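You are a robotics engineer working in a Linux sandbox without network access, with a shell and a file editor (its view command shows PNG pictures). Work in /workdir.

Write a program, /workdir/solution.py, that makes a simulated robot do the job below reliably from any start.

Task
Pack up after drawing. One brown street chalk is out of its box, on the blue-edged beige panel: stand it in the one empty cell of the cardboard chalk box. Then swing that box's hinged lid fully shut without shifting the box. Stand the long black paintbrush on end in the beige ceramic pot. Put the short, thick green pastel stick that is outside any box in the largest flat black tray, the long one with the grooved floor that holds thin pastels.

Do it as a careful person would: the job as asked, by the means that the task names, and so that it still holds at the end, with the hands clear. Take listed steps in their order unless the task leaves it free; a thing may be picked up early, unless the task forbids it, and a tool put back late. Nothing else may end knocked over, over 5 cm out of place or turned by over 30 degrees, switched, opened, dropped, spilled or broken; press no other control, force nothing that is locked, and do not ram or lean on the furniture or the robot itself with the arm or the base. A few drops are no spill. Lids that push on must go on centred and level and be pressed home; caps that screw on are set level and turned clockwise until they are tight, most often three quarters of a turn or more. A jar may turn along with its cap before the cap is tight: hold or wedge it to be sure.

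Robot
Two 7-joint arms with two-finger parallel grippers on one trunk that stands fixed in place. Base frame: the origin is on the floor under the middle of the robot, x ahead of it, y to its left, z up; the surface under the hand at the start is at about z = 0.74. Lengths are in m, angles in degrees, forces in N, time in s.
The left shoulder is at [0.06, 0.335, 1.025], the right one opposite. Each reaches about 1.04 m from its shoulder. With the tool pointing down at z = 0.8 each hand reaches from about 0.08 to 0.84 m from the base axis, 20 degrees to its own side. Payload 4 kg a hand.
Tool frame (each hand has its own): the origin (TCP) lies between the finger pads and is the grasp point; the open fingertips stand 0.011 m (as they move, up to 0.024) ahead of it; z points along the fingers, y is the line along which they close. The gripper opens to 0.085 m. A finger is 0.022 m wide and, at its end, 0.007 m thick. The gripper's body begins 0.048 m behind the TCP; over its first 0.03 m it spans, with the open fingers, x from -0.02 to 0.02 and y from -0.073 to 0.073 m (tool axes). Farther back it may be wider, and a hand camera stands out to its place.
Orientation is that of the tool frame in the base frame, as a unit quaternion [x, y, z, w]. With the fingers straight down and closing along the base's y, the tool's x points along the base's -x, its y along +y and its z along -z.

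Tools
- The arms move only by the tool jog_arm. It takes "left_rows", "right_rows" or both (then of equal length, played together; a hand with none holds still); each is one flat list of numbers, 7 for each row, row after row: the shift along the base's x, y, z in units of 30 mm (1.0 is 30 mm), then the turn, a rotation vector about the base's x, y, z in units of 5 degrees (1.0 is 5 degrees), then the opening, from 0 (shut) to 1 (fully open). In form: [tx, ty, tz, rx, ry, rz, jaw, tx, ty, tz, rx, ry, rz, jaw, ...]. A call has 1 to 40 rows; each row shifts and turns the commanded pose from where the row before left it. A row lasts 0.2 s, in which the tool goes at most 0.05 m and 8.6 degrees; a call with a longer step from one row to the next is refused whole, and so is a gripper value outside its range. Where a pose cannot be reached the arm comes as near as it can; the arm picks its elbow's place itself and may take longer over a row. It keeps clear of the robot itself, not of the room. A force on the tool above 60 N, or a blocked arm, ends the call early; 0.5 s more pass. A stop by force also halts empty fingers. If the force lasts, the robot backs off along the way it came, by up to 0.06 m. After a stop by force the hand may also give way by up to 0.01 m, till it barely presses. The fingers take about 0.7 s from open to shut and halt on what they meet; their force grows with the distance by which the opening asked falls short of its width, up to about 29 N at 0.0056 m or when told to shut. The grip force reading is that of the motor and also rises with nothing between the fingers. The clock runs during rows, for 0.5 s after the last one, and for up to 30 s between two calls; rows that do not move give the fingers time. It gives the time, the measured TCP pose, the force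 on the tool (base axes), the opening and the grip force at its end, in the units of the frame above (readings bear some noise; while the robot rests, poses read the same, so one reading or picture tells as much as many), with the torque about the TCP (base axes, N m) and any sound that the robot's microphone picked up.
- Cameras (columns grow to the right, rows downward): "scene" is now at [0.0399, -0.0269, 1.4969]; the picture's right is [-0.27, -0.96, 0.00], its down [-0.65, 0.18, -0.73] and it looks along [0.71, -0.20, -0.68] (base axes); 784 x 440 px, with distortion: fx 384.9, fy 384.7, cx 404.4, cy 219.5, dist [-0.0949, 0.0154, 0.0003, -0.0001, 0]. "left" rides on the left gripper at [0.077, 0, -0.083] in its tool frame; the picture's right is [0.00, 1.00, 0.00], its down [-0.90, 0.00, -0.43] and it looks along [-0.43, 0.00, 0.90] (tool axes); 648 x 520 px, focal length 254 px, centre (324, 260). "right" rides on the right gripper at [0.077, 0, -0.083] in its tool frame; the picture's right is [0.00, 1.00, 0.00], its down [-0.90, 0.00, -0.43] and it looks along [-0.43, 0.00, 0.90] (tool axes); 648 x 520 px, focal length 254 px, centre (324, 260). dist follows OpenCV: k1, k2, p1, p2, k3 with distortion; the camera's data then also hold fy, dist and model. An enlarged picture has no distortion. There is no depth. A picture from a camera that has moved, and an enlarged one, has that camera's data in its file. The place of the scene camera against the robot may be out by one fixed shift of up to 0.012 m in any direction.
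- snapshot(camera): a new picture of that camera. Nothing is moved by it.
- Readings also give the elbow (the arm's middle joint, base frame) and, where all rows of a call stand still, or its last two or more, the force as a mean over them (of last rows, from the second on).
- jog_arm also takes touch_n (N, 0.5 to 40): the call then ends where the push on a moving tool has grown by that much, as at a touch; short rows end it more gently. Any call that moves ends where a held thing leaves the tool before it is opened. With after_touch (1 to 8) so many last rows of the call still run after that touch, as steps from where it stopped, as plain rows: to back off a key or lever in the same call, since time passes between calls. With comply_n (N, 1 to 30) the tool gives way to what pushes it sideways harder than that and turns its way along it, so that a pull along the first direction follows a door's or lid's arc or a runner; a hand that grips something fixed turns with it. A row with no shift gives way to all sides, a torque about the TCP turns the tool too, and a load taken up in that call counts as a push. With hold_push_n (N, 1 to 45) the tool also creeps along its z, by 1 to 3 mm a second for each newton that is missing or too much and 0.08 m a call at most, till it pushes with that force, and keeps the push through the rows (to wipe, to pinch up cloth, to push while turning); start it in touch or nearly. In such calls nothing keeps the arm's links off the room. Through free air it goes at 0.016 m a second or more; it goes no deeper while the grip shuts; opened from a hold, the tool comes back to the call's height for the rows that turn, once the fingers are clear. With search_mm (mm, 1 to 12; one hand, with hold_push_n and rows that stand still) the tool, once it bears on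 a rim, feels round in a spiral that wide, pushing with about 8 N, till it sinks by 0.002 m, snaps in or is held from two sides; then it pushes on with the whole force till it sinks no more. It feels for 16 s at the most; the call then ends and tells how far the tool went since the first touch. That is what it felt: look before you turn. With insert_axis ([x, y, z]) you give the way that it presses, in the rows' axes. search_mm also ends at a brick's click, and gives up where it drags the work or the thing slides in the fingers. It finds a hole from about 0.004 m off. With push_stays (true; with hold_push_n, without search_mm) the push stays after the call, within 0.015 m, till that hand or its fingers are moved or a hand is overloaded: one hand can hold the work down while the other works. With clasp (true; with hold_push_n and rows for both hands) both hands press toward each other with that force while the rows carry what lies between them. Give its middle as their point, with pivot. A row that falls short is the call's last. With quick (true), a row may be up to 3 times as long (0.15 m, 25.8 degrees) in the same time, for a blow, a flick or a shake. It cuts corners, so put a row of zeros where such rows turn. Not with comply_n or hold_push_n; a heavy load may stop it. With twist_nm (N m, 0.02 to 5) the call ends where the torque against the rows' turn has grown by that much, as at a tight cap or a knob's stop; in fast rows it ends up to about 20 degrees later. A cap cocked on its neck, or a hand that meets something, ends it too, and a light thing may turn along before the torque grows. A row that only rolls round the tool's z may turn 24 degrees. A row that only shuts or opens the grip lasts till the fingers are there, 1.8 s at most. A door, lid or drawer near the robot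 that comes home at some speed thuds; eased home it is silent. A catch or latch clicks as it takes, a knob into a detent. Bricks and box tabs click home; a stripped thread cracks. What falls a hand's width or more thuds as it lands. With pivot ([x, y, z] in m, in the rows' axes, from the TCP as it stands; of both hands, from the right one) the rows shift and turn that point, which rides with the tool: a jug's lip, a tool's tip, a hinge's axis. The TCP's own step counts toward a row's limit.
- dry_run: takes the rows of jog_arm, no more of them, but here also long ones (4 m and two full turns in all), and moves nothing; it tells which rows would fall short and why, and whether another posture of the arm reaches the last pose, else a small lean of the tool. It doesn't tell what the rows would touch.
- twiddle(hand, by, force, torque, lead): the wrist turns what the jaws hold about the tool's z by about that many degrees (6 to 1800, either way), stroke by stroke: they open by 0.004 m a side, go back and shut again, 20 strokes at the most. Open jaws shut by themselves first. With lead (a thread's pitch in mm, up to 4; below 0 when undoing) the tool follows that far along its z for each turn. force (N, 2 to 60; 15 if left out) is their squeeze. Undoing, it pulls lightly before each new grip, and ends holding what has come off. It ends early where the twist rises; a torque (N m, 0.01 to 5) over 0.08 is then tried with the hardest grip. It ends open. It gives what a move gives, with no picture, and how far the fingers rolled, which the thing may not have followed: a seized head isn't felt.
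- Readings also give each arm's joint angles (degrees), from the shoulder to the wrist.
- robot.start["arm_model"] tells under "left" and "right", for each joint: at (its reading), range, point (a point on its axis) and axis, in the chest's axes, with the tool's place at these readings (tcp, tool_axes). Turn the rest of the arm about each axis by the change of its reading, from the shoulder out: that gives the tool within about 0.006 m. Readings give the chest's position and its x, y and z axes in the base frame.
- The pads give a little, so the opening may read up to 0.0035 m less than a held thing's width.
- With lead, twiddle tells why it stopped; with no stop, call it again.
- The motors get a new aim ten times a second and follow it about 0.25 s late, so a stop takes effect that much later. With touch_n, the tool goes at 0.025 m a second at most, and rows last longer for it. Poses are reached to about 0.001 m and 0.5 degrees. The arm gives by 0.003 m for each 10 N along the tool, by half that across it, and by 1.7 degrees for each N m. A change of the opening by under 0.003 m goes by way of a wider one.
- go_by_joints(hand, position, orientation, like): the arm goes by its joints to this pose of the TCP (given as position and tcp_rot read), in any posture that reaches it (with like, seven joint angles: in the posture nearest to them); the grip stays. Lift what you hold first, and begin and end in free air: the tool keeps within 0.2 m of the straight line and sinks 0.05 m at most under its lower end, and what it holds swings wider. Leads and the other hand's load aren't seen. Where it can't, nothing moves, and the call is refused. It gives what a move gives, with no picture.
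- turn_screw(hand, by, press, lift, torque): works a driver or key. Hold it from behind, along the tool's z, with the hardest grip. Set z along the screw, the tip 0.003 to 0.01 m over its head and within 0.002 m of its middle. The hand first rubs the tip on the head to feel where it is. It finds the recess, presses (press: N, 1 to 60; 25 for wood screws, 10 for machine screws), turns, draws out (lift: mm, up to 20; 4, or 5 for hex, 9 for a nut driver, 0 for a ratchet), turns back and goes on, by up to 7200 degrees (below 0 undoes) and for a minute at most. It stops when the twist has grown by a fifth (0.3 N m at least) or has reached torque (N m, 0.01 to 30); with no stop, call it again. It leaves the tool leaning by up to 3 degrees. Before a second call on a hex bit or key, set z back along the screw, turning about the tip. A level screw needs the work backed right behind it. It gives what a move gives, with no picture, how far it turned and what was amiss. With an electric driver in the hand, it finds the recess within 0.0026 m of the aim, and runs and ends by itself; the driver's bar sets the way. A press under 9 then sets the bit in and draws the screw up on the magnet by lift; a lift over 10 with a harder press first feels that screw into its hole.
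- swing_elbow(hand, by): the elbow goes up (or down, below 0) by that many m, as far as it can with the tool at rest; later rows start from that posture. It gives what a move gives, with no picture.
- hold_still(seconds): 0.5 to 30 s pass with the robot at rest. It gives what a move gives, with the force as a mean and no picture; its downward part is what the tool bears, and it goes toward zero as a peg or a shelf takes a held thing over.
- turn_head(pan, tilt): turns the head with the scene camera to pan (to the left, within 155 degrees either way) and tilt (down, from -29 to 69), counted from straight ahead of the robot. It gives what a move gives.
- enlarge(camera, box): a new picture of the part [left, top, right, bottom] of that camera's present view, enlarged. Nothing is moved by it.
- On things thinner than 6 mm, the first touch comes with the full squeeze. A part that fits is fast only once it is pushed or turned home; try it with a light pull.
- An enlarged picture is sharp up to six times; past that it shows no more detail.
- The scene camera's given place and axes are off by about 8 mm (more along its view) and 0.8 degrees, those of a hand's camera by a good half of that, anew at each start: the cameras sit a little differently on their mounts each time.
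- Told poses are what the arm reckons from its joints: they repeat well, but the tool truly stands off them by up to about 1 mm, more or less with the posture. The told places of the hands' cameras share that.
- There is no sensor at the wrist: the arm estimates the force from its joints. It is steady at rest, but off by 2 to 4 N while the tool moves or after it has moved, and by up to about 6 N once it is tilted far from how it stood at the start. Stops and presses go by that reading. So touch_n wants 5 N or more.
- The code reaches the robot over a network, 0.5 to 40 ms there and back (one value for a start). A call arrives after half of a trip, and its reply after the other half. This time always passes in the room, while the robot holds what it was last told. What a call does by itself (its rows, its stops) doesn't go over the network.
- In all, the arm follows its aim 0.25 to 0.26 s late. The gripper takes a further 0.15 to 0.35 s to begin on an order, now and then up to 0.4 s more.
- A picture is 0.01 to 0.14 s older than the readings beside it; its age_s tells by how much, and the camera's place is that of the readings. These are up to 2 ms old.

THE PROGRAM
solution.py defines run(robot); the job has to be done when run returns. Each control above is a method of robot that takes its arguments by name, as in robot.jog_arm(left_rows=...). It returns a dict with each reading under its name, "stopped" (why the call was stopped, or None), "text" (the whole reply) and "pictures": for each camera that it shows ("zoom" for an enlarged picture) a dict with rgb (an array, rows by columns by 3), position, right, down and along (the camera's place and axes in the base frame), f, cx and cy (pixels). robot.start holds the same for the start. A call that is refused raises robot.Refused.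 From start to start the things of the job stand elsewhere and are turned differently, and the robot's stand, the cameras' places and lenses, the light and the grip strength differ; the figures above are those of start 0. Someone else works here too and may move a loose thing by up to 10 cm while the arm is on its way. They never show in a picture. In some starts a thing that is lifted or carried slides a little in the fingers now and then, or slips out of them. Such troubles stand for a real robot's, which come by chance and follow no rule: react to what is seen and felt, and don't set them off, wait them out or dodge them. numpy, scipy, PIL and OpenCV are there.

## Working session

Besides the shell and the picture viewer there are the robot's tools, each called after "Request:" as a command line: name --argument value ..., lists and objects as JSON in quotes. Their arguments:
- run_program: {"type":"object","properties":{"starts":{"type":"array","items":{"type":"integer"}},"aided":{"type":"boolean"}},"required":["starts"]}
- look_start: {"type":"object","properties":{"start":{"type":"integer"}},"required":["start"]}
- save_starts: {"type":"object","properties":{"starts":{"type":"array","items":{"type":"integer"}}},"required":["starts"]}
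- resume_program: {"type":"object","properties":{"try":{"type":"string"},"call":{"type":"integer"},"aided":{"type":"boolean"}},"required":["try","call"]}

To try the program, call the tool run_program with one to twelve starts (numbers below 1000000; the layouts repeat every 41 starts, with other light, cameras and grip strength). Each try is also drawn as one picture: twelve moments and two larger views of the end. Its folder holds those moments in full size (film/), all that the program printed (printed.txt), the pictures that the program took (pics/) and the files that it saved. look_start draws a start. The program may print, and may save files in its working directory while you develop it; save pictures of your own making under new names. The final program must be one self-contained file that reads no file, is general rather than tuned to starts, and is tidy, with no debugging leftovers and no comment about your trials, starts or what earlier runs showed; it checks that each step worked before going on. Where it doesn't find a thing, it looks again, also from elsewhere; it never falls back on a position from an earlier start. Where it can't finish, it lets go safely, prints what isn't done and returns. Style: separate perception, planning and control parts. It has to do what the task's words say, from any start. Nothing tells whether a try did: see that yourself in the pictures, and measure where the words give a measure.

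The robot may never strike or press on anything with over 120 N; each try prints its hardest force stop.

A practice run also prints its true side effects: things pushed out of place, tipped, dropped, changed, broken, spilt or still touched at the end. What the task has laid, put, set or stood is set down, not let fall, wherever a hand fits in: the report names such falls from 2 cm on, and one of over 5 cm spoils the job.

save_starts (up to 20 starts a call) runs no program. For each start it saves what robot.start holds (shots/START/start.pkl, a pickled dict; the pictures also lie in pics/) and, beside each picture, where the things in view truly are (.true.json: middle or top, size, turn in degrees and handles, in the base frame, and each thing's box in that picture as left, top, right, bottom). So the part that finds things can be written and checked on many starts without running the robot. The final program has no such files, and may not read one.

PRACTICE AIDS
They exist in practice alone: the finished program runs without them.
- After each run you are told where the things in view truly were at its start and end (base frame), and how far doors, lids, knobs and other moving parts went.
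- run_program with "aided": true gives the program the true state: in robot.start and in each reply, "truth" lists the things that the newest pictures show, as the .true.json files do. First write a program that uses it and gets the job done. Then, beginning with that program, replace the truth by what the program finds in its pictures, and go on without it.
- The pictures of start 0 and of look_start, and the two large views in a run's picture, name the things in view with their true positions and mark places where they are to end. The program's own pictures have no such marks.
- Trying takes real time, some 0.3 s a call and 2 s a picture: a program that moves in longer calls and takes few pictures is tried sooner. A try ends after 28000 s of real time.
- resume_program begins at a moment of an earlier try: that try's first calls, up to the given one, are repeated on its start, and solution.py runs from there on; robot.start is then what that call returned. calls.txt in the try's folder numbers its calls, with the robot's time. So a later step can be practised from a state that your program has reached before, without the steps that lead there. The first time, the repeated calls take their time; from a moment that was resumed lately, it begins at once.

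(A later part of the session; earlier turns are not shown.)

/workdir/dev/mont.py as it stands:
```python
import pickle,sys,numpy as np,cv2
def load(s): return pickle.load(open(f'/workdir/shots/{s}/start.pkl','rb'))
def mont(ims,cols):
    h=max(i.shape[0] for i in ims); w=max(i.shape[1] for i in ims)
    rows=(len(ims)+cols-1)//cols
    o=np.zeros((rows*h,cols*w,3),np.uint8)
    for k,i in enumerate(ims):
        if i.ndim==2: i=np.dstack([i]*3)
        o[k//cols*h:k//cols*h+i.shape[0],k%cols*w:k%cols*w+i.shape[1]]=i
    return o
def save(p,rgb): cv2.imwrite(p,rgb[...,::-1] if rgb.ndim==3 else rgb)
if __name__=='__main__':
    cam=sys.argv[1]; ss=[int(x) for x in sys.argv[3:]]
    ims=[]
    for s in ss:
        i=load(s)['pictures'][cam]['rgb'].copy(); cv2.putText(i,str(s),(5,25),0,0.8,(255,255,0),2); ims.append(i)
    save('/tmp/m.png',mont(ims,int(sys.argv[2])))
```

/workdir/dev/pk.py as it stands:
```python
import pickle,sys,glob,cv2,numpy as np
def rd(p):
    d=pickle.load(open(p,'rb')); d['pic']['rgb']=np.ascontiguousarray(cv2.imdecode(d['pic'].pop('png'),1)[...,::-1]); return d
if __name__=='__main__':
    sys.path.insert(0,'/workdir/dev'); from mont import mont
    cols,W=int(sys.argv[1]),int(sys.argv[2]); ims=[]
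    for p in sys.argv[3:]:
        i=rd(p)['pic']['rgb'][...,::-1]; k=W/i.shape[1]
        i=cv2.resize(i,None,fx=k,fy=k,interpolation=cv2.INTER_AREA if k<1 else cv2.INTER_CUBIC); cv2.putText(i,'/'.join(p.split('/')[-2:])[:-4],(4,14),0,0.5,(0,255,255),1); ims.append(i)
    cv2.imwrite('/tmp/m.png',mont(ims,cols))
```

```bash
cd /workdir/dev; cat src/30_planning.py
```

```text
# ======================================================================================
# Planning: the arm
# ======================================================================================

MAX_REACH = 0.729       # shoulder to wrist, with the elbow still a little bent
EASY_REACH = 0.70
ENTRY_Z = 1.03          # the hand changes posture only at this height, above all things
TIP_GAP = 0.0018        # fingertips stay this far above what a thing lies on

# Signs and offsets of the joint angles that keep the tool in place: shoulder and wrist can each be flipped.
TWINS = [([1, shoulder, 1, 1, 1, wrist, 1], 90 * np.array([1 - shoulder, 0, 1 - shoulder, 0, 1 - wrist, 0, 1 - wrist]))
         for shoulder in (1, -1) for wrist in (1, -1)]


class Chain:
    """Kinematics of one arm. Like the real arm, it follows a path with the least joint motion."""

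    def __init__(self, model, chest):
        self.zero = np.array(model["at"], float)
        self.limits = np.array(model["range"], float)
        self.axes = np.array([unit(chest.R @ axis) for axis in model["axis"]])
        self.anchors = chest.apply(model["point"])
        self.tool = chest @ Pose(np.array(model["tcp"]), Rotation.from_matrix(np.array(model["tool_axes"]).T).as_matrix())
        self.shoulder = self.anchors[1]
        self.hand_length = np.linalg.norm(self.tool.p - self.anchors[5])

    def frames(self, joints):
        """The tool's pose, and a point on each joint with its axis."""
        R, t, points, axes = np.eye(3), np.zeros(3), [], []
        for axis, anchor, angle in zip(self.axes, self.anchors, joints - self.zero):
            points.append(R @ anchor + t)
            axes.append(R @ axis)
            R = R @ turn(axis * angle)
            t = points[-1] - R @ anchor
        return Pose(t, R) @ self.tool, np.array(points), np.array(axes)

    def jacobian(self, tool, points, axes):
        return np.vstack([np.cross(axes, tool.p - points).T, axes.T * self.hand_length])

    def solve(self, joints, pose, rounds=6):
        """The nearest joint angles that give a pose, with the joints' points; None if it isn't reached."""
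        for _ in range(rounds):
            tool, points, axes = self.frames(joints)
            error = np.r_[pose.p - tool.p, self.hand_length * cv2.Rodrigues(pose.R @ tool.R.T)[0].ravel()]
            if np.linalg.norm(error) < 7e-4:
                return joints, points
            J = self.jacobian(tool, points, axes)
            change = np.degrees(J.T @ np.linalg.solve(J @ J.T + 2e-5 * np.eye(6), error))
            joints = joints + change * min(1.0, 25 / np.abs(change).max())
        return None

    def margin(self, joints):
        return min((joints - self.limits[:, 0]).min(), (self.limits[:, 1] - joints).min())

    def reach(self, pose):
        return np.linalg.norm(pose.p - self.hand_length * pose.R[:, 2] - self.shoulder)

    def drawn_in(self, pose, reach=EASY_REACH):
        """The pose, shifted level towards the shoulder until it is within reach."""
        inward = unit((self.shoulder - pose.p + self.hand_length * pose.R[:, 2]) * [1, 1, 0])
        for _ in range(100):
            if self.reach(pose) <= reach:
                break
            pose = pose.moved(0.004 * inward)
        return pose

    def strain(self, joints, points):
        """How awkward a posture is: a low elbow, a joint near its limit, a straight wrist."""
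        shoulder, elbow, wrist = points[1], points[3], points[5]
        line = unit(wrist - shoulder)
        swivel = angle_between(elbow - shoulder - line * ((elbow - shoulder) @ line), UP - line * line[2])
        rolls = np.abs(joints[[0, 2, 4, 6]]).max()
        return ((swivel / 60) ** 2 + (max(rolls - 135, 0) / 30) ** 2 + (max(abs(joints[5]) - 100, 0) / 15) ** 2
                + (max(15 - abs(joints[5]), 0) / 15) ** 2 + 0.15 * (joints[5] < 0) + (joints[0] / 300) ** 2)

    def postures(self, pose):
        """Joint angles that give a pose, from all round the elbow's circle, easiest first."""
        joints = self.zero
        for step in between(self.tool, pose):
            joints = (self.solve(joints, step) or (joints,))[0]
        start = self.solve(joints, pose, 30)
        if start is None:
            return []
        circle = [start]
        for sense in (1, -1):
            joints, along = start[0], None
            for _ in range(14):
                idle = np.linalg.svd(self.jacobian(*self.frames(joints)))[2][-1]
                along = idle * (sense if along is None else np.sign(idle @ along))
                step = self.solve(joints + 18 * along, pose)
                if step is None:
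                    break
                joints = step[0]
                circle.append(step)
        found = [(wrapped(joints * signs + offsets), points) for joints, points in circle for signs, offsets in TWINS]
        found = [(self.strain(joints, points), joints) for joints, points in found if self.margin(joints) > 6]
        easiest = [joints for _, joints in sorted(found, key=lambda item: item[0])[:12]]
        return [step[0] for step in (self.solve(joints, pose, 12) for joints in easiest) if step]


def between(start, end, step=0.03, step_angle=6.0, long_way=False):
    """Poses from start (left out) to end: a straight line, an even swing of the fingers, an even roll."""
    tip = swing(start.R[:, 2], end.R[:, 2])
    rest = (turn(tip) @ start.R).T @ end.R
    roll = np.degrees(np.arctan2(rest[1, 0], rest[0, 0]))
    if long_way:
        roll -= 360 * np.sign(roll)
    count = max(np.linalg.norm(end.p - start.p) / step, np.hypot(np.linalg.norm(tip), roll) / step_angle, 1)
    parts = np.linspace(0, 1, int(np.ceil(count)) + 1)[1:]
    return [Pose(start.p + (end.p - start.p) * s, turn(tip * s) @ start.R @ turn(UP * roll * s)) for s in parts]


# ======================================================================================
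# Planning: keeping clear
# ======================================================================================

def block(xs, ys, zs, spacing=0.014):
    """Points over the faces of a block."""
    ticks = [np.linspace(a, b, int(abs(b - a) / spacing) + 2) for a, b in (xs, ys, zs)]
    points = np.stack(np.meshgrid(*ticks, indexing="ij"), -1)
    outer = np.ones(points.shape[:3], bool)
    outer[1:-1, 1:-1, 1:-1] = False
    return points[outer]


def finger_points(opening):
    half, lead = opening / 2, fingertip_lead(opening)
    pad = (-PAD_HALF_WIDTH, PAD_HALF_WIDTH)
    finger = np.vstack([block(pad, (half, half + PAD_THICKNESS), (lead - 0.006, lead)),
                        block(pad, (half, half + 0.013), (lead - 0.04, lead - 0.006))])
    return np.vstack([finger, finger * [1, -1, 1]])


def hand_points(opening):
    """Points over the hand, in the tool frame."""
    half, lead = opening / 2, fingertip_lead(opening)
    joint, knuckle = np.array([0, half + 0.025, lead - 0.042]), np.array([0, 0.061 + 0.15 * opening, -0.065])
    edge = np.vstack([np.linspace(joint, knuckle, 5), np.linspace(knuckle, knuckle - [0, 0, 0.025], 3)])
    links = np.vstack([edge * [1, side, 1] + [x, 0, 0] for side in (1, -1) for x in (-0.018, 0, 0.018)])
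    wrist = Rod(np.array([0, 0, -0.18]), UP, 0.17, 0.038).surface(10, 14)
    return np.vstack([finger_points(opening), links, wrist,
                      block((-0.02, 0.02), (-0.04, 0.04), (-0.095, -0.048), 0.02),
                      block((-0.055, -0.035), (-0.02, 0.02), (-0.12, -0.083)),
                      block((0.064, 0.097), (-0.014, 0.014), (-0.113, -0.082)),
                      block((0.04, 0.076), (-0.047, 0.047), (-0.165, -0.142), 0.02)])


class Relief:
    """The height of the things that stand on the desk, widened by several margins."""

    def __init__(self, box, columns):
        self.grid = Grid.over(-0.2, 1.4, -0.9, 0.9, 0.004)
        ground = self.grid.points(0.0)
        height = np.full(self.grid.shape, DESK_Z, np.float32)
        for centre, radius, top in columns:
            inside = np.linalg.norm(ground[..., :2] - centre[:2], axis=-1) < radius
            height[inside] = np.maximum(height[inside], top)
        if box is not None:
            local = box.pose.inverse().apply(ground)
            height[(abs(local[..., 0]) < BOX_WIDTH / 2) & (abs(local[..., 1]) < BOX_DEPTH / 2)] = HINGE_Z
            along, radius = np.meshgrid(np.linspace(-0.5, 0.5, 80) * BOX_WIDTH, np.linspace(0, LID_LENGTH, 60))
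            lid = box.lid_point(along, radius, box.lid_angle)
            np.maximum.at(height, self.grid.index(lid), lid[..., 2])
        self.near, self.wide, self.far = (cv2.dilate(height, self.grid.disc(margin)) for margin in (0.007, 0.02, 0.06))

    def clearance(self, points, heights=None):
        heights = self.near if heights is None else heights
        return (points[:, 2] - heights[self.grid.index(points)]).min()

    def crowding(self, points):
        """0 where points keep well clear of all that stands on the desk, up to 1 where they come close."""
        heights = self.wide[self.grid.index(points)]
        tall = heights > DESK_Z + 0.001
        return float(np.clip((heights + 0.015 - points[:, 2])[tall].max(initial=0) / 0.015, 0, 1))

    def arm_clears(self, joints_at):
        links = np.vstack([np.linspace(joints_at[2], joints_at[3], 4), np.linspace(joints_at[3], joints_at[5], 9)])
        return self.clearance(links, self.far) > 0.065 and joints_at[3][2] > DESK_Z + 0.22


class Router:
    """Finds paths that one arm can follow without touching anything."""

    def __init__(self, chain, relief):
        self.chain, self.relief = chain, relief

    def fits(self, pose, body):
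        return self.chain.reach(pose) <= MAX_REACH and self.relief.clearance(pose.apply(body)) > -0.001

    def trace(self, joints, poses, body):
        """The joint angles at the end of a path and the worst strain on the way; None if it can't be done."""
        strain = 0.0
        for pose in poses:
            step = self.chain.solve(joints, pose) if self.fits(pose, body) else None
            if step is None or self.chain.margin(step[0]) < 3 or not self.relief.arm_clears(step[1]):
                return None
            joints = step[0]
            strain = max(strain, self.chain.strain(*step))
        return joints, strain

    def route(self, joints, start, waypoints, body):
        """A path through waypoints, rolling whichever way the wrist allows: (poses, joints, strain) or None."""
        if not waypoints:
            return [], joints, 0.0
        for long_way in (False, True)[:1 + (start.gap_to(waypoints[0])[1] > 60)]:
            poses = [self.chain.drawn_in(pose, max(EASY_REACH, self.chain.reach(start), self.chain.reach(waypoints[0])))
                     for pose in between(start, waypoints[0], long_way=long_way)]
            leg = self.trace(joints, poses, body)
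            rest = leg and self.route(leg[0], waypoints[0], waypoints[1:], body)
            if rest:
                return poses + rest[0], rest[1], max(leg[1], rest[2])
        return None

    def above(self, pose, height):
        return self.chain.drawn_in(pose.raised(height), max(EASY_REACH, min(self.chain.reach(pose), MAX_REACH) - height / 5))

    def entry(self, pose):
        return self.chain.drawn_in(pose.raised(max(ENTRY_Z - pose.p[2], 0)))

    def carry(self, joints, start, end, body, shun=()):
        """The lowest clear path from one pose to another, going round the (centre, radius) spots to shun."""
        ways = [[]] + [[centre + side * (radius + 0.04) * unit(np.cross(end.p - start.p, UP))]
                       for centre, radius in shun for side in (1, -1)]
        ways.sort(key=lambda way: (crosses([start.p, *way, end.p], shun), path_length([start.p, *way, end.p])))
        for way, z in itertools.product(ways, np.arange(max(start.p[2], end.p[2]), ENTRY_Z + 0.05, 0.035)):
            first, last = self.above(start, z - start.p[2]), self.above(end, z - end.p[2])
            middle = [self.chain.drawn_in(Pose(np.r_[point[:2], z], last.R)) for point in way]
            found = self.route(joints, start, [first, *middle, last, end], body)
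            if found and all(self.relief.crowding(pose.apply(body)) < 0.7 for pose in found[0]
                             if min(np.linalg.norm((pose.p - anchor.p)[:2]) for anchor in (start, end)) > 0.04):
                return found
        return None


def path_length(points):
    return np.linalg.norm(np.diff(np.array(points)[:, :2], axis=0), axis=1).sum()


def crosses(points, spots):
    line = np.vstack([np.linspace(a[:2], b[:2], 30) for a, b in zip(points, points[1:])])
    return any(np.linalg.norm(line - centre[:2], axis=1).min() < radius for centre, radius in spots)
```

```bash
cd /workdir/dev; cat src/35_grasps.py src/40_control.py
```

```text
# ======================================================================================
# Planning: grasps and set-downs
# ======================================================================================

@dataclass
class Grasp:
    """A way to take a lying rod. The tool's heading is the rod's heading plus `skew`."""
    skew: float
    dip: float
    camera_up: bool
    station: float = 0.0    # where along the rod the middle of the pads bears
    cost: float = 0.0

    @property
    def by_ends(self):
        return abs(wrapped(self.skew, 180)) > 55

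    def width(self, rod):
        return rod.length if self.by_ends else 2 * rod.radius

    def opening(self, rod):
        slant = abs(np.sin(np.radians(self.skew))) * rod.length
        return min(FULL_OPENING, max(self.width(rod), slant) + 0.026)

    def pose(self, rod):
        """The tool pose with the fingertips just above the support and the pads centred on the station."""
        sin, cos = np.sin(np.radians(self.dip)), np.cos(np.radians(self.dip))
        lead = fingertip_lead(self.width(rod))
        corner_ahead, corner_below = lead * cos - PAD_HALF_WIDTH * sin, lead * sin + PAD_HALF_WIDTH * cos
        depth = rod.radius - TIP_GAP
        ahead = min(depth * sin / max(cos, 1e-6), 2 * PAD_HALF_WIDTH * sin)
        chord_middle = corner_ahead + (ahead - depth * cos / sin) / 2
        heading = heading_of(rod.axis) + self.skew
        tcp = rod.at(self.station) - chord_middle * level(heading) + (corner_below - depth) * UP
        return Pose(tcp, aim(heading, self.dip, self.camera_up))


CHALK_DIP = 35.0        # the hand leans this much from the chalk's line, at the desk and in the box
CHALK_STATION = 0.027  # the pads hold the chalk this far from its middle


def fetching_grasps(rod):
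    """Ways to take a short rod to lay it down elsewhere; a skewed grasp drags it, so it costs more."""
    for skew, dip, camera_up in itertools.product((0, 90, 180, 270), (28, 40, 50, 60, 70, 80, 90), (True, False)):
        for extra in (0, -4, 4, -8, 8, -12, 12, -16, 16, -20, 20, -26, 26) if skew % 180 else (0, -15, 15, -30, 30):
            grasp = Grasp(skew + extra, dip, camera_up, cost=abs(extra) / 5 + (abs(dip - 70) / 40) ** 2)
            if grasp.by_ends:
                grasp.cost += 0.5
            yield grasp


def standing_grasps():
    """Ways to take the chalk by one end, so that the rest of it can go down into a cell."""
    return [Grasp(0, CHALK_DIP, True, -CHALK_STATION), Grasp(180, CHALK_DIP, True, CHALK_STATION)]


def brush_grasps():
    """Ways to take the brush on its thick part, the camera over the bristles."""
    return [Grasp(180, dip, False, station, abs(dip - 90) / 15 + abs(station - 0.025) / 0.02)
            for dip in (90, 80, 70, 100) for station in (0.025, 0.035, 0.017)]


def load_points(held):
    return held.surface(int(held.length / 0.012) + 2, 6)


def lay_down_poses(grasp, rod, targets):
    """Tool poses, each with a cost, that lay a grasped rod as one of the (rod, cost) targets."""
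    pose = grasp.pose(rod)
    held = rod.carried(pose.inverse())
    heading = heading_of(rod.axis)
    if not grasp.by_ends:
        heading += wrapped(grasp.skew, 180)
        held = replace(held, axis=pose.R.T @ level(heading))
    for (target, cost), flip in itertools.product(targets, (0, 180)):
        for roll in (0, -15, 15, -30, 30) if grasp.by_ends else (0,):
            R = turn(UP * (heading_of(target.axis) + flip - heading)) @ turn(level(heading) * roll) @ pose.R
            down = Pose(target.centre - R @ held.centre, R)
            if down.apply(hand_points(grasp.width(rod)))[:, 2].min() > target.foot_z + 0.001:
                yield down, cost + abs(roll) / 100 * (1 + abs(wrapped(grasp.skew, 90)) / 3)


@dataclass
class Transfer:
    """A planned pick and carry."""
    grasp: Grasp
    entry: Pose
    entry_joints: np.ndarray
    goal: Pose


def plan_transfer(router, rod, grasps, goals, clutter, shun=(), patience=14):
    """The cheapest grasp and arm posture from which the rod can be carried to a goal.

    goals(grasp) yields (tool pose, cost); clutter(points) tells how much lies under those points.
    """
    relief, chain = router.relief, router.chain
    options = []
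    for grasp in grasps:
        pose, body = grasp.pose(rod), hand_points(grasp.opening(rod))
        if router.fits(pose, body) and pose.apply(body)[:, 2].min() > rod.foot_z:
            fingers = pose.apply(finger_points(grasp.opening(rod)))
            low = fingers[fingers[:, 2] < rod.foot_z + 0.016]
            options.append((grasp.cost + 2 * relief.crowding(pose.apply(body)) + 6 * clutter(low)
                            + max(chain.reach(pose) - EASY_REACH, 0) / 0.03, grasp))
    best = None
    for cost, grasp in sorted(options, key=lambda item: item[0]):
        if patience == 0 or (best and best[0] < cost + 1):
            break
        pose = grasp.pose(rod)
        loaded = np.vstack([hand_points(grasp.width(rod)), load_points(rod.carried(pose.inverse()))])
        ends = sorted(((extra + relief.crowding(goal.apply(loaded)) + max(chain.reach(goal) - EASY_REACH, 0) / 0.02
                        + pose.gap_to(goal)[1] / 200, goal) for goal, extra in goals(grasp) if router.fits(goal, loaded)),
                      key=lambda item: item[0])
        if not ends:
            continue
        patience -= 1
        entry = router.entry(pose)
        for joints in chain.postures(pose)[:8:2]:
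            way_in = router.route(joints, pose, [router.above(pose, 0.04), router.above(pose, 0.12), entry],
                                  hand_points(grasp.opening(rod)))
            for extra, goal in ends[:3] if way_in else ():
                carry = router.carry(joints, pose, goal, loaded, shun)
                total = carry and cost + extra + max(way_in[2], carry[2]) / 2
                if carry and (best is None or total < best[0]):
                    best = total, Transfer(grasp, entry, way_in[1], goal)
                if carry:
                    break


def chalk_over_cell(box, held, gap, slant=0.0):
    """The tool pose that holds the chalk upright over the empty cell, its foot `gap` above the box's rim."""
    R = aim(heading_of(box.back) + slant, 90 - CHALK_DIP, False)
    down = held.towards(UP)
    R = turn(swing(R @ down.axis, -UP)) @ R
    return Pose(box.cell_point(BOX_RIM_Z + gap) - R @ down.at(held.length / 2), R)


BRUSH_LEAN = 17.0


def brush_in_pot(pot, held, heading, gap=0.0):
    """The tool pose that holds the brush in the pot, leaning along a heading towards the rim."""
    R = aim(heading, BRUSH_LEAN, True)
    shaft = UP * np.cos(np.radians(BRUSH_LEAN)) + level(heading) * np.sin(np.radians(BRUSH_LEAN))
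    R = turn(swing(R @ held.axis, shaft)) @ R
    foot = np.r_[pot[:2], POT_FLOOR_Z + gap] - 0.006 * level(heading)
    return Pose(foot - R @ held.at(-held.length / 2), R)


def bare_spots(scene, near, room, spacing=0.03):
    """Places on the desk with `room` bare all round, the nearest to a point first."""
    distance = ndimage.distance_transform_edt(~scene.clutter) * DESK_GRID.cell
    stride = round(spacing / DESK_GRID.cell)
    spots = DESK_GRID.points(DESK_Z)[::stride, ::stride][distance[::stride, ::stride] > room]
    return spots[np.argsort(np.linalg.norm(spots - near, axis=1))]


def chalk_rests(scene, router):
    """Ways for the chalk to lie on the bare desk so that it is easy to take by one end, each with a cost."""
    rests, grasp = [], standing_grasps()[0]
    body = hand_points(FULL_OPENING)
    for spot in bare_spots(scene, scene.chalk.centre, 0.075)[:40]:
        for heading in np.arange(-60, 61, 15) + heading_of(spot - router.chain.shoulder):
            rod = Rod(spot + UP * CHALK_RADIUS, level(heading), CHALK_LENGTH, CHALK_RADIUS)
            pose = grasp.pose(rod)
            if router.chain.reach(pose) < EASY_REACH - 0.02 and router.relief.crowding(pose.apply(body)) == 0:
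                rests.append((rod, np.linalg.norm(spot - scene.chalk.centre) / 0.3))
    return rests


def lid_path(box, R, angles, off=0.012, radius=0.10):
    """Tool poses that put the shut fingertips `off` outside the lid at each of these angles."""
    return [Pose(box.lid_point(0.0, radius, angle, off) - fingertip_lead(0.0) * R[:, 2], R) for angle in angles]


# ======================================================================================
# Control
# ======================================================================================

ROW_SHIFT, ROW_TURN, ROWS_PER_CALL = 0.03, 5.0, 40
GUARD_FORCE = 8.0


class Failed(Exception):
    """A step did not work; the message tells what was seen or felt."""


class Rig:
    """The link to the robot, with its newest readings."""

    def __init__(self, robot):
        self.robot, self.readings = robot, robot.start
        chest = Pose(np.array(robot.start["chest position"]), np.array(robot.start["chest axes"]).T)
        self.left, self.right = (Arm(self, side, Chain(robot.start["arm_model"][side], chest)) for side in ("left", "right"))
        self.arms = (self.left, self.right)

    def command(self, name, **arguments):
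        """Runs one control and tells why it stopped early, if it did."""
        try:
            self.readings = getattr(self.robot, name)(**arguments)
        except self.robot.Refused as refusal:
            raise Failed(f"{name} was refused: {refusal}") from refusal
        return self.readings["stopped"]

    def wait(self, seconds):
        self.command("hold_still", seconds=seconds)

    def snapshot(self, camera):
        return View.of(self.robot.snapshot(camera=camera)["pictures"][camera])

    def enlarge(self, camera, whole, points):
        """An enlarged picture of the part of the whole view that holds the points."""
        size = np.array(whole.rgb.shape[1::-1], float)
        pixels = np.clip(whole.project(points), 0, size)
        low, high = pixels.min(0), pixels.max(0)
        half = size / 2 * np.clip(((high - low) / size).max(), 1 / 6, 1)
        middle = np.clip((low + high) / 2, half, size - half)
        box = [int(round(edge)) for edge in (*(middle - half), *(middle + half))]
        return View.of(self.robot.enlarge(camera=camera, box=box)["pictures"]["zoom"])


class Arm:
    def __init__(self, rig, side, chain):
        self.rig, self.side, self.chain = rig, side, chain
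        self.jaw = min(self.width / FULL_OPENING, 1.0)

    def reading(self, name):
        return np.array(self.rig.readings[f"{self.side}_{name}"], float)

    @property
    def pose(self):
        return Pose(self.reading("position"), Rotation.from_quat(self.reading("tcp_rot")).as_matrix())

    @property
    def joints(self):
        return self.reading("joint angles")

    @property
    def width(self):
        return float(self.reading("width"))

    def jog(self, rows, **options):
        numbers = [float(number) for row in rows for number in (*row, self.jaw)]
        return self.rig.command("jog_arm", **{f"{self.side}_rows": numbers}, **options)

    def follow(self, poses, touch=None):
        """Goes through poses, one a row. With `touch` (N) it may end at a touch, and tells whether it did."""
        options = {"touch_n": touch} if touch else {}
        poses = list(poses)
        while poses:
            rows, last = [], self.pose
            while poses and len(rows) < ROWS_PER_CALL:
                step = between(last, poses[0], 0.045, 8.0)
                rows.append([*(step[0].p - last.p) / ROW_SHIFT, *turn_vector(step[0].R @ last.R.T) / ROW_TURN])
                last = step[0] if len(step) > 1 else poses.pop(0)
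            stopped = self.jog(rows, **options)
            if stopped and touch and "as much as was asked" in stopped:
                return True
            distance, angle = self.pose.gap_to(last)
            if stopped or distance > 0.008 or angle > 4:
                raise Failed(stopped or f"the {self.side} hand fell short by {distance:.3f} m and {angle:.0f} degrees")
        return False

    def line(self, pose, step=0.03, touch=None):
        return self.follow(between(self.pose, pose, step), touch)

    def settle(self, pose, slack=0.0004, tries=4):
        """Edges the tool sideways until it stands within `slack` of the pose, as seen from above."""
        for _ in range(tries):
            miss = (pose.p - self.pose.p) * [1, 1, 0]
            if np.linalg.norm(miss) <= slack:
                break
            self.jog([[*0.7 * miss / ROW_SHIFT, 0, 0, 0]])

    def set_opening(self, opening):
        self.jaw = float(np.clip(opening / FULL_OPENING, 0, 1))
        self.jog([[0] * 6] * 4)

    def take_posture(self, pose, joints):
        stopped = self.rig.command("go_by_joints", hand=self.side, position=pose.p.tolist(),
                                   orientation=Rotation.from_matrix(pose.R).as_quat().tolist(), like=list(map(float, joints)))
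        if stopped or self.pose.gap_to(pose)[0] > 0.01:
            raise Failed(stopped or f"the {self.side} hand did not arrive")
```

```bash
cd /workdir/dev; cat src/45_eyes.py src/50_task.py
```

```text
class Eyes:
    """Takes pictures, keeps what is known of each camera's errors, and has the pictures read."""

    def __init__(self, rig):
        self.rig = rig
        self.whole = {name: View.of(picture) for name, picture in rig.readings["pictures"].items()}
        self.mounts = {arm.side: arm.pose.inverse() @ self.whole[arm.side].camera for arm in rig.arms}
        self.fixes = {name: Pose(np.zeros(3), np.eye(3)) for name in self.whole}
        self.calibration = dict.fromkeys(self.mounts, 0.0)
        self.desk = {}

    def corrected(self, name, view):
        return replace(view, camera=view.camera @ self.fixes[name], desk=self.desk.get(name))

    def scene_view(self, points):
        return self.corrected("scene", self.rig.enlarge("scene", self.corrected("scene", self.whole["scene"]), points))

    def hand_view(self, arm, points=None):
        """A picture from a hand, enlarged if points are given; wide open fingers in it help to place its camera."""
        if points is not None:
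            whole = replace(self.whole[arm.side], camera=arm.pose @ self.mounts[arm.side])
            return self.corrected(arm.side, self.rig.enlarge(arm.side, self.corrected(arm.side, whole), points))
        view = self.rig.snapshot(arm.side)
        if arm.width > FULL_OPENING - 0.001:
            fitted, share = fit_camera_to_fingers(view, arm.pose)
            if share > max(self.calibration[arm.side], 0.6):
                self.calibration[arm.side], self.fixes[arm.side] = share, view.camera.inverse() @ fitted.camera
        return self.corrected(arm.side, view)

    def chalk_at_box(self, arm, box, held):
        """Measures the held chalk against the box from the hand and from the head. Gives the box and the held chalk."""
        tool = arm.pose
        chalk = replace(held.carried(tool), length=CHALK_LENGTH - 0.0025)
        points = np.vstack([box.corners(0.008), chalk.surface()])
        blockers = [chalk, *finger_blockers(tool, arm.width)]
        near, box, share = fit_box(self.hand_view(arm, points), box, [0.001] * 3 + [0.3] * 3, blockers=blockers)
        far = self.scene_view(points)
        rough = find_open_box(far, Grid.around(box.middle, 0.12, 0.0012))
        far, seen, share2 = fit_box(far, replace(box, pose=rough.pose), SCENE_CAMERA_SPREAD, blockers=blockers)
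        far = replace(far, camera=box.pose @ seen.pose.inverse() @ far.camera)
        chalk, share3 = fit_rod([near, far], chalk, chalk_brown, [0.003] * 3 + [3] * 3 + [0.0005, 0.0002])
        held = replace(chalk.carried(tool.inverse()), length=CHALK_LENGTH, radius=CHALK_RADIUS)
        print('hover', np.round([share, share2, share3], 2), held.centre * 1000, held.axis, box.cell_point(0), heading_of(box.back).round(2))
        return box, held


# ======================================================================================
# The task
# ======================================================================================

class Job:
    def __init__(self, rig, eyes):
        self.rig, self.eyes = rig, eyes
        self.scene = None

    def router(self, arm):
        return Router(arm.chain, Relief(self.scene.box, self.scene.columns()))

    def arms_for(self, point):
        return sorted(self.rig.arms, key=lambda arm: np.linalg.norm(point - arm.chain.shoulder))

    def travel(self, arm, waypoints, body):
        found = self.router(arm).route(arm.joints, arm.pose, waypoints, body)
        if found is None:
            raise Failed(f"no clear way for the {arm.side} hand")
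        arm.follow(found[0])

    def carry(self, arm, goal, held):
        body = np.vstack([hand_points(arm.width), load_points(held)])
        found = self.router(arm).carry(arm.joints, arm.pose, goal, body, self.scene.spots_to_shun())
        if found is None:
            raise Failed(f"no clear way for the {arm.side} hand and its load")
        arm.follow(found[0])

    def rise(self, arm):
        if arm.pose.p[2] < ENTRY_Z - 0.01:
            start = arm.pose
            arm.follow([arm.chain.drawn_in(pose, max(EASY_REACH, arm.chain.reach(start) - (pose.p[2] - start.p[2]) / 5))
                        for pose in between(start, start.raised(ENTRY_Z - start.p[2]))])

    def park(self, arm):
        side = np.sign(arm.chain.shoulder[1])
        pose = Pose(np.array([0.27, 0.42 * side, 1.15]), aim(20 * side, 90, True))
        if arm.pose.gap_to(pose)[0] > 0.02:
            self.rise(arm)
            arm.take_posture(pose, arm.chain.postures(pose)[0])

    def look_round(self):
        for arm in self.rig.arms:
            self.park(arm)
        self.scene = self.eyes.survey()

    def take(self, arm, name, plan):
        """Looks closely at a lying rod and takes it. Returns the transfer and the rod in the tool's frame."""
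        router = self.router(arm)
        for _ in range(4):
            rod = getattr(self.scene, name)
            transfer = plan(rod)
            if transfer is None:
                raise Failed(f"no way to take the {name}")
            grasp, planned = transfer.grasp, rod
            print('plan', name, grasp, transfer.entry_joints.round(), transfer.goal.p)
            body = hand_points(grasp.opening(rod))
            self.rise(arm)
            arm.set_opening(grasp.opening(rod))
            arm.take_posture(transfer.entry, transfer.entry_joints)
            for height in (0.12, 0.035):
                self.travel(arm, [router.above(grasp.pose(rod), height)], body)
                rod = self.eyes.rod(arm, name, rod)
                if rod is None:
                    raise Failed(f"the {name} is not where it was seen")
                setattr(self.scene, name, rod)
                shift, twist = grasp.pose(planned).gap_to(grasp.pose(rod))
                if shift > 0.02 or twist > 15 or not router.fits(grasp.pose(rod), body):
                    break
            else:
                arm.line(grasp.pose(rod), 0.005, GUARD_FORCE)
                self.eyes.extra(arm, 'at_' + name)
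                arm.set_opening(0)
                if abs(arm.width - grasp.width(rod)) > 0.006:
                    raise Failed(f"the fingers closed to {arm.width:.4f} m on the {name}")
                return transfer, rod.carried(arm.pose.inverse())
        raise Failed(f"the {name} does not stay in one place")

    def set_down(self, arm, goal, held):
        self.carry(arm, goal.raised(0.03), held)
        self.eyes.extra(arm, 'over_rest')
        arm.line(goal.raised(0.006), 0.012, GUARD_FORCE)
        touched = arm.line(goal.raised(-0.008), 0.0015, 5)
        print('set down', touched, arm.pose.p - goal.p)
        rod = held.carried(arm.pose)
        arm.set_opening(arm.width + 0.014)
        arm.line(arm.pose.raised(0.04), 0.012)
        return rod

    def chalk_plan(self, arm):
        box, router = self.scene.box, self.router(arm)

        def plan(rod):
            def goals(grasp):
                held = rod.carried(grasp.pose(rod).inverse())
                return [(chalk_over_cell(box, held, 0.04), 0.0)]
            return plan_transfer(router, rod, standing_grasps(), goals, lambda points: self.scene.clutter_under(points, rod))
        return plan

    def stand_chalk(self):
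        scene = self.scene
        arm = self.arms_for(scene.box.middle)[0]
        router = self.router(arm)
        R = aim(heading_of(scene.box.back), 62, False)
        pose = Pose(scene.box.middle - 0.03 * scene.box.back + UP * 0.13, R)
        arm.set_opening(FULL_OPENING)
        entry = router.entry(pose)
        arm.take_posture(entry, arm.chain.postures(entry)[0])
        self.travel(arm, [pose], hand_points(FULL_OPENING))
        scene.box = self.eyes.box(arm, scene.box)
        if self.chalk_plan(arm)(scene.chalk) is None:
            rests = chalk_rests(scene, router)
            transfer, held = self.take(arm, "chalk", lambda rod: plan_transfer(
                router, rod, fetching_grasps(rod), lambda grasp: lay_down_poses(grasp, rod, rests), lambda points: 0.0))
            scene.chalk = self.set_down(arm, transfer.goal, held)
            scene.chalk = self.eyes.rod(arm, "chalk", scene.chalk)
        transfer, held = self.take(arm, "chalk", self.chalk_plan(arm))
        arm.line(arm.pose.raised(0.04), 0.02)
        self.eyes.extra(arm, 'lifted')
        self.carry(arm, chalk_over_cell(scene.box, held, 0.04), held)
        scene.box, held = self.eyes.chalk_at_box(arm, scene.box, held)
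        arm.line(chalk_over_cell(scene.box, held, 0.010), 0.012)
        scene.box, held = self.eyes.chalk_at_box(arm, scene.box, held)
        self.insert(arm, scene.box, held)

    def insert(self, arm, box, held):
        def foot():
            return box.pose.inverse().apply(held.towards(UP).carried(arm.pose).at(held.length / 2)) - [*box.cell_xy(*box.empty_cell), 0]

        def over(x, y):
            return arm.pose.moved(box.pose.R @ ([x, y, 0] - foot() * [1, 1, 0]))

        def sink(z, step):
            touched = arm.line(arm.pose.raised(z - foot()[2]), step, 5)
            print('  sink', z, touched, (foot() * 1000).round(1), arm.reading('ft_force'))
            return touched
        arm.line(chalk_over_cell(box, held, 0.004), 0.004)
        arm.settle(over(0, 0.0008)); print('  settled', (foot() * 1000).round(1))
        sink(0.807, 0.0012)
        for x, y in ((0, -0.3), (0, -1.3), (1.2, -0.3), (-1.2, -0.3), (0, 0.8)):
            arm.settle(over(x / 1000, y / 1000)); print('  settled', (foot() * 1000).round(1))
            if not sink(0.794, 0.0008):
                break
            arm.line(arm.pose.raised(0.005), 0.002)
        else:
            arm.line(arm.pose.raised(0.04), 0.01)
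            raise Failed('not in')
        sink(0.755, 0.002)
        self.eyes.extra(arm, 'inserted')
        arm.set_opening(arm.width + 0.012)
        arm.line(arm.pose.raised(0.09), 0.012)
        arm.set_opening(FULL_OPENING)
        self.eyes.box(arm, box)

    def shut_lid(self):
        box = self.scene.box
        arm = self.arms_for(box.middle)[0]
        R = aim(heading_of(box.back) + 35, 65, False)
        above, behind = (lid_path(box, R, [box.lid_angle], 0.04, radius)[0] for radius in (0.17, 0.10))
        self.rise(arm)
        arm.set_opening(0)
        entry = self.router(arm).entry(above)
        arm.take_posture(entry, arm.chain.postures(entry)[0])
        arm.line(above)
        arm.line(behind, 0.012, GUARD_FORCE)
        arm.follow(lid_path(box, R, np.arange(box.lid_angle, 6, -3.0)), GUARD_FORCE)
        touched = arm.line(lid_path(box, R, [0], 0.0)[0], 0.0008, 5)
        print('lid', touched, arm.pose.p, 'thud' in self.rig.readings['text'])
        arm.line(arm.pose.raised(0.1), 0.02)
        self.eyes.extra(arm, 'lid')

    def stand_brush(self):
        scene = self.scene
        arm = self.arms_for(scene.pot)[0]
        router = self.router(arm)
        ahead = heading_of(scene.pot - arm.chain.shoulder)

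        def plan(rod):
            def goals(grasp):
                held = rod.carried(grasp.pose(rod).inverse())
                return [(brush_in_pot(scene.pot, held, ahead + extra, 0.11), abs(extra) / 40) for extra in (0, -15, 15, -30, 30)]
            return plan_transfer(router, rod, brush_grasps(), goals, lambda points: scene.clutter_under(points, rod), scene.spots_to_shun())
        transfer, held = self.take(arm, "brush", plan)
        arm.line(arm.pose.raised(0.05), 0.02)
        self.eyes.extra(arm, 'lifted_brush')
        heading = heading_of(transfer.goal.R[:, 2])
        self.carry(arm, brush_in_pot(scene.pot, held, heading, 0.11).moved(-0.13 * level(heading)), held)
        scene.pot, held = self.eyes.brush_at_pot(arm, scene.pot, held)
        self.travel(arm, [brush_in_pot(scene.pot, held, heading, 0.11)], hand_points(arm.width))
        scene.pot, held = self.eyes.brush_at_pot(arm, scene.pot, held)
        self.travel(arm, [brush_in_pot(scene.pot, held, heading, 0.11)], hand_points(arm.width))
        arm.line(brush_in_pot(scene.pot, held, heading, 0.012), 0.005, 5)
        touched = arm.line(brush_in_pot(scene.pot, held, heading, -0.008), 0.0015, 5)
        print('brush down', touched, held.carried(arm.pose).foot_z, arm.reading('ft_force'))
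        self.eyes.extra(arm, 'brush_down')
        arm.set_opening(0.03)
        arm.line(arm.pose.moved(-0.08 * arm.pose.R[:, 2]), 0.015)
        self.rig.wait(2)
        self.eyes.brush_at_pot(arm, scene.pot, held)

    def put_stick(self):
        scene = self.scene
        arm = self.arms_for(scene.tray.p)[0]
        router = self.router(arm)
        rests = self.eyes.tray_rests(scene.tray)
        transfer, held = self.take(arm, "stick", lambda rod: plan_transfer(
            router, rod, fetching_grasps(rod), lambda grasp: lay_down_poses(grasp, rod, rests),
            lambda points: scene.clutter_under(points, rod), scene.spots_to_shun()))
        self.carry(arm, transfer.goal.raised(0.09), held)
        self.eyes.extra(arm, 'over_tray')
        self.set_down(arm, transfer.goal, held)
        self.eyes.extra(arm, 'in_tray')
```

```bash
cd /workdir/dev; cat aided.py pt.py plantest.py build.py; ls ../runs
```

```text
import pickle
np.set_printoptions(suppress=True, precision=4, linewidth=200)
class TruthEyes(Eyes):
    def __init__(s, rig):
        Eyes.__init__(s,rig); s.n=0; s.T={}; s.sh=None; s.first=True
        robot=rig.robot
        class Spy:
            def __getattr__(self,name):
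                f=getattr(robot,name)
                if name not in('snapshot','enlarge'): return f
                def g(**kw):
                    r=f(**kw); s.note(r,kw['camera']); return r
                return g
        rig.robot=Spy(); s.tag='start'; s.note(robot.start,'all')
    def note(s,r,cam):
        T=r.get('truth',[]); now={}
        for t in T:
            if t['name']=='slotted pastel tray': s.sh=np.array(t['top'])-[0.938,-0.541,0.752]
        if s.sh is None: s.sh=np.array([t for t in T if t['name']=='chalk box lid'][0]['pivot'])-[0.691,0.0865,0.816]
        for t in T:
            n=t['name']; c=np.array(t.get('centre',t.get('top')))
            if n=='street chalk' and t['tilt']>80 and c[2]<0.783 and np.linalg.norm((c-s.T.get('empty cell of the chalk box',{'top':[0,0,0]})['top'])[:2])>0.012: continue
            if n=='soft half stick' and min(np.linalg.norm((c-s.sh)[:2]-q) for q in([0.686,-0.233],[0.791,0.033]))<0.012: continue
            now.setdefault(n,t)
        s.T.update(now); s.now=now
        for k,p in r['pictures'].items():
            p=dict(p); p['png']=cv2.imencode('.png',p.pop('rgb')[...,::-1])[1]
            name=f"{s.n:02d}_{s.tag}_{cam if cam!='all' else k}{'Z' if k=='zoom' else ''}"; s.n+=1
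            pickle.dump(dict(pic=p,now=now,T=dict(s.T),all=T,sh=s.sh,state={k:v for k,v in s.rig.readings.items() if k not in('pictures','truth','text')}),open(name+'.pkl','wb'))
    def mk(s,name):
        n,L,r={'chalk':('street chalk',CHALK_LENGTH,CHALK_RADIUS),'brush':('bristle brush',.22,.006),'stick':('soft half stick',.038,.007)}[name]
        t=s.T[n]; c=np.array(t['centre']); c[2]=t['foot_top_z'][0]+r
        return Rod(c,level(t['yaw']),L,r)
    def mkbox(s):
        e=s.T['empty cell of the chalk box']; R=turn(UP*e['yaw']); b=Box(Pose(np.zeros(3),R),s.T['chalk box lid']['now'],(1,0))
        c=np.array(e['top']); nom=np.array([0.6412,0.1780,0])+np.round(s.sh/0.0177)*0.01768*[1,1,0]
        if np.linalg.norm((c-nom)[:2])<0.0012: c=nom
        b.pose.p=(c-b.cell_point(0))*[1,1,0]; return b
    def cube(s,p,r): return np.array(p)+r*np.array(list(itertools.product((-1,1),repeat=3)))
    def survey(s):
        s.tag='survey'
        first=s.first; s.first=False
        if first: s.rig.command('turn_head',pan=-12,tilt=43); s.whole['scene']=s.rig.snapshot('scene')
        v=s.scene_view(np.array([[0.33,0,0.74],[0.75,0.5,0.74],[1.15,0.3,0.8],[1.1,-0.65,0.75],[0.55,-0.45,0.75]]))
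        sh=s.sh*[1,1,0]; s.desk['scene']=np.median(v.sample(Grid.over(.68,.85,.28,.36,.004).points(.74)+sh),(0,1))
        if first:
            for p in ([0.78,0.12,0.78],[0.58,-0.08,0.76],[0.92,-0.36,0.78]):
                s.tag='tile'; s.scene_view(s.cube(p+sh,0.15)*[1,1,0.3]+[0,0,0.54])
        sc=Scene(s.mkbox(),s.mk('chalk'),s.mk('brush'),s.mk('stick'),np.array(s.T['pencil pot']['centre']),Pose(np.array([0.938,-0.541,0.752])+sh,turn(UP*-135)),np.array([0.83,-0.19,0.77])+sh,np.array([0.601,-0.297,0.8])+sh)
        P=DESK_GRID.points(DESK_Z)-sh; u=(P[...,0]+P[...,1])/2**.5; v=(P[...,0]-P[...,1])/2**.5
        sc.clutter=(v<0.184)|(u<0.2)|(v>0.85)|((abs(u-0.765)<0.13)&(abs(v-0.575)<0.1))|((abs(u-0.55)<0.08)&(abs(v-0.37)<0.07))
        s.log('survey'); return sc
    def log(s,tag,arm=None):
        out=[]; e=s.now.get('empty cell of the chalk box')
        if e and tag in('survey','box','hover'): out.append(f"cell {e['top']} {e['yaw']}")
        for n in('street chalk','bristle brush','soft half stick','pencil pot'):
            t=s.now.get(n)
            if t and (arm is None or np.linalg.norm(np.array(t['centre'])-arm.pose.p)<0.2):
                out.append(f"{n.split()[-1]} {t['centre']} y{t['yaw']} t{t['tilt']}"+('' if arm is None else f" tool{(arm.pose.inverse().apply(t['centre'])*1000).round(1)}"))
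        print(f"[{s.rig.readings['t']:.0f}]",tag,'; '.join(out),'' if arm is None else f'w{arm.width}')
    def extra(s,arm,tag):
        s.tag=tag; s.hand_view(arm); s.log(tag,arm)
    def rod(s,arm,name,near):
        s.extra(arm,'rod_'+name); r=s.mk(name)
        return r if name=='brush' else r.towards(near.axis)
    def box(s,arm,near):
        s.tag='box'; v=s.hand_view(arm); s.log('box',arm); s.hand_view(arm,near.corners(0.02))
        if arm.side not in s.desk: s.desk[arm.side]=np.median(v.sample(near.pose.apply(Grid.over(-.2,.2,-.14,-.08,.004).points(.74))),(0,1))
        return s.mkbox()
    def chalk_at_box(s,arm,box,held):
        s.tag='hover'; r=Eyes.chalk_at_box(s,arm,box,held); s.log('hover',arm); return r
    def brush_at_pot(s,arm,pot,held):
        s.tag='pot'; s.hand_view(arm); s.log('pot',arm); s.scene_view(np.vstack([s.cube(pot,0.1),held.carried(arm.pose).surface()])); s.log('pot',arm)
        return np.array(s.T['pencil pot']['centre']),held
    def tray_rests(s,tray):
        return [(Rod(np.array([0.82,-0.425,0.759])+s.sh*[1,1,0],level(-45+h),.038,.007),abs(h)/20) for h in(0,20,-20)]
def run(robot):
    rig=Rig(robot); job=Job(rig,TruthEyes(rig))
    for step in (job.stand_chalk,job.shut_lid,job.stand_brush,job.put_stick):
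        try:
            job.look_round(); step()
        except Failed as e:
            print('FAILED',step.__name__,e)
            if step==job.stand_chalk and rig.left.jaw==0 and rig.left.width>0.01:
                job.rise(rig.left); return
            for a in rig.arms: a.set_opening(0.085)
    job.look_round()
import sys,glob,time; sys.path.insert(0,'/workdir/dev')
import build as B; build=B; globals().update({k:v for k,v in vars(build).items() if not k.startswith('__')})
from pk import rd; from mont import mont,save
np.set_printoptions(suppress=True,precision=4,linewidth=200)
def tbox(d):
    e=d['T']['empty cell of the chalk box']; b=Box(Pose(np.zeros(3),turn(UP*e['yaw'])),d['T']['chalk box lid']['now'],(1,0))
    c=np.array(e['top']); nom=np.array([0.6412,0.1780,0])+np.round(d['sh']/0.0177)*0.01768*[1,1,0]
    if np.linalg.norm((c-nom)[:2])<0.0012: c=nom
    b.pose.p=(c-b.cell_point(0))*[1,1,0]; return b
def tool(d,side): return Pose(np.array(d['state'][side+'_position']),Rotation.from_quat(d['state'][side+'_tcp_rot']).as_matrix())
def dots(im,pix,col,k=1,r=1.2):
    for u,v in pix:
        if abs(u)<5000 and abs(v)<5000: cv2.circle(im,(int(round(((u+.5)*k-.5)*16)),int(round(((v+.5)*k-.5)*16))),int(r*16),col,-1,cv2.LINE_AA,4)
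def big(v,k): return cv2.resize(v.rgb,None,fx=k,fy=k,interpolation=cv2.INTER_CUBIC)
def files(pat): return sorted(glob.glob('/workdir/runs/'+pat+'.pkl'))
from tab import truth
from mont import load
def shot(s,cam='scene'):
    st=load(s); T=truth(s); sh=np.array(T['chalk box lid']['pivot'])-[0.691,0.0865,0.816]; sh[2]=0
    return dict(pic=st['pictures'][cam],T=T,now=T,sh=sh,state=st)
def trod(d,name):
    n,L,r={'chalk':('street chalk',CHALK_LENGTH,CHALK_RADIUS),'brush':('bristle brush',.22,.006),'stick':('soft half stick',.038,.007)}[name]
    t=d['T'][n]; c=np.array(t['centre']); c[2]=t['foot_top_z'][0]+r
    return Rod(c,level(t['yaw']),L,r)
def short(f): return f.split('runs/')[1][:-4].replace('start','s')
PD=DESK_GRID.points(DESK_Z)[::5,::5].reshape(-1,3)
def off_box(view,box,grid,z):
    pts=np.vstack([box.corners(0.004),box.corners(0.004)*[1,1,0]+UP*DESK_Z,box.lid_point(np.array([-.078,.078]),LID_LENGTH,box.lid_angle)])
    hull=cv2.convexHull(view.project(pts).astype(np.float32)); m=np.ones(view.rgb.shape[:2],np.uint8); cv2.fillConvexPoly(m,np.rint(hull).astype(np.int32),0)
    return view.sample(grid.points(z),m)>0
def err(r,t,per=180):
    if r is None: return 'NONE'
    e=(r.centre-t.centre)*1000; return f"{e@t.axis:5.1f} {e@np.cross(t.axis,UP):5.1f} {wrapped(heading_of(r.axis)-heading_of(t.axis),per):5.1f}"
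def rundir(f): return f.split('runs/')[1].split('/')[0]
_dc={}
def prep(f):
    """view with desk colour and finger calibration from the run's other pictures"""
    d=rd(f); v=View.of(d['pic']); cam='left' if '_left' in f else 'right' if '_right' in f else 'scene'; k=(rundir(f),cam)
    if k not in _dc:
        d0=rd(files(k[0]+f'/0[0-2]_start_{cam}')[0] if cam!='scene' else files(k[0]+'/04_sur*')[0]); v0=View.of(d0['pic']); fix=Pose(np.zeros(3),np.eye(3))
        if cam=='scene': desk=desk_colour(v0,PD)
        else:
            desk=desk_colour(v0,(Grid.over(.45,.75,-.15,.15,.01).points(.74)+d0['sh']*[1,1,0]).reshape(-1,3))
            w,share=fit_camera_to_fingers(v0,tool(d0,cam))
            if cam=='left':
                d1=rd(files(k[0]+'/10_rod*')[0]); v0=View.of(d1['pic']); w,share=fit_camera_to_fingers(v0,tool(d1,cam))
            fix=v0.camera.inverse()@w.camera; print(k,'share',round(share,2),(fix.p*1000).round(1))
        _dc[k]=desk,fix
    v.desk=_dc[k][0]; v.camera=v.camera@_dc[k][1]; return d,v
_fx={}
def reg(f):
    d,v=prep(f); k=rundir(f)
    if k not in _fx:
        d0,v0=prep(files(k+'/04_sur*')[0]); b=find_open_box(v0,Grid.around([0.65,0.13],0.2,0.002)); v2,b2,sh=fit_box(v0,b,SCENE_CAMERA_SPREAD)
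        _fx[k]=v0.camera.inverse()@tbox(d0).pose@b2.pose.inverse()@v2.camera
    return d,replace(v,camera=v.camera@_fx[k])
import sys,time; sys.path.insert(0,'/workdir/dev')
import build; globals().update({k:v for k,v in vars(build).items() if not k.startswith('__')})
from tab import truth; from mont import load
np.set_printoptions(suppress=True,precision=3,linewidth=200)
def world(s):
    T=truth(s); sh=np.array(T['chalk box lid']['pivot'])-[0.691,0.0865,0.816]; sh[2]=0
    box=Box(Pose(np.array([0.6505,0.1275,0])+sh,turn(UP*-135)),101,(1,0))
    pot=np.array(T['pencil pot']['centre']); bowl=np.array([0.83,-0.19,0])+sh
    cols=[(pot,0.037,0.835),(bowl,0.07,0.805),(np.array([0.601,-0.297,0])+sh,0.07,0.862)]
    rod=lambda n,L,r:Rod(np.array(T[n]['centre']),level(T[n]['yaw']),L,r)
    return box,pot,bowl,cols,sh,rod('street chalk',CHALK_LENGTH,CHALK_RADIUS),rod('bristle brush',.22,.006),rod('soft half stick',.038,.007)
def show(n,t,t0): print('  ',n,t and (t.grasp.skew,t.grasp.dip,t.grasp.camera_up,t.grasp.station,t.entry_joints.round(),t.goal.p,t.goal.R[:,2]),round(time.time()-t0,1))
if __name__=='__main__':
  for s in map(int,sys.argv[1:]):
    d=load(s); chest=Pose(np.array(d['chest position']),np.array(d['chest axes']).T)
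    L,R=(Chain(d['arm_model'][h],chest) for h in('left','right'))
    box,pot,bowl,cols,sh,chalk,brush,stick=world(s); chalk.centre[2]=0.7615
    rel=Relief(box,cols); print(s)
    tg=[(Rod(np.array([0.75,0.32,0.7525])+sh*[0,1,0],level(h),CHALK_LENGTH,CHALK_RADIUS),0) for h in(-30,)]
    t0=time.time(); t=plan_transfer(Router(L,rel),chalk,fetching_grasps(chalk),lambda g:lay_down_poses(g,chalk,tg),lambda p:0); show('fetch',t,t0)
    c=tg[0][0]
    t0=time.time(); t=plan_transfer(Router(L,rel),c,standing_grasps(),lambda g:[(chalk_over_cell(box,c.carried(g.pose(c).inverse()),0.012),0)],lambda p:0); show('stand',t,t0)
    box.lid_angle=0; rel=Relief(box,cols)
    t0=time.time(); t=plan_transfer(Router(R,rel),brush,brush_grasps(),lambda g:[(brush_in_pot(pot,brush.carried(g.pose(brush).inverse()),h,0.11),abs(h)/40) for h in(0,-15,15)],lambda p:0,[(bowl,0.08)]); show('brush',t,t0)
    tg=[(Rod(np.array([0.82,-0.425,0.759])+sh,level(-45+h),.038,.007),abs(h)/20) for h in(0,20,-20,90)]
    t0=time.time(); t=plan_transfer(Router(R,rel),stick,fetching_grasps(stick),lambda g:lay_down_poses(g,stick,tg),lambda p:0,[(bowl,0.08)]); show('stick',t,t0)
import glob,sys
def build(extra=()):
    parts=[open(f).read() for f in sorted(glob.glob('/workdir/dev/src/*.py'))]+[open(f).read() for f in extra]
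    return ''.join(parts)
if __name__=='__main__':
    open('/workdir/solution.py','w').write(build(sys.argv[1:]).rstrip('\n')+'\n')
else:
    exec(compile(build(),'sol','exec'),globals())
003_start0
004_start0
005_start0
006_start0
007_start0
008_start0
009_start0
010_start0
011_start0
012_start0
013_start1
013_start2
013_start3
013_start4
013_start5
013_start6
014_start1
```

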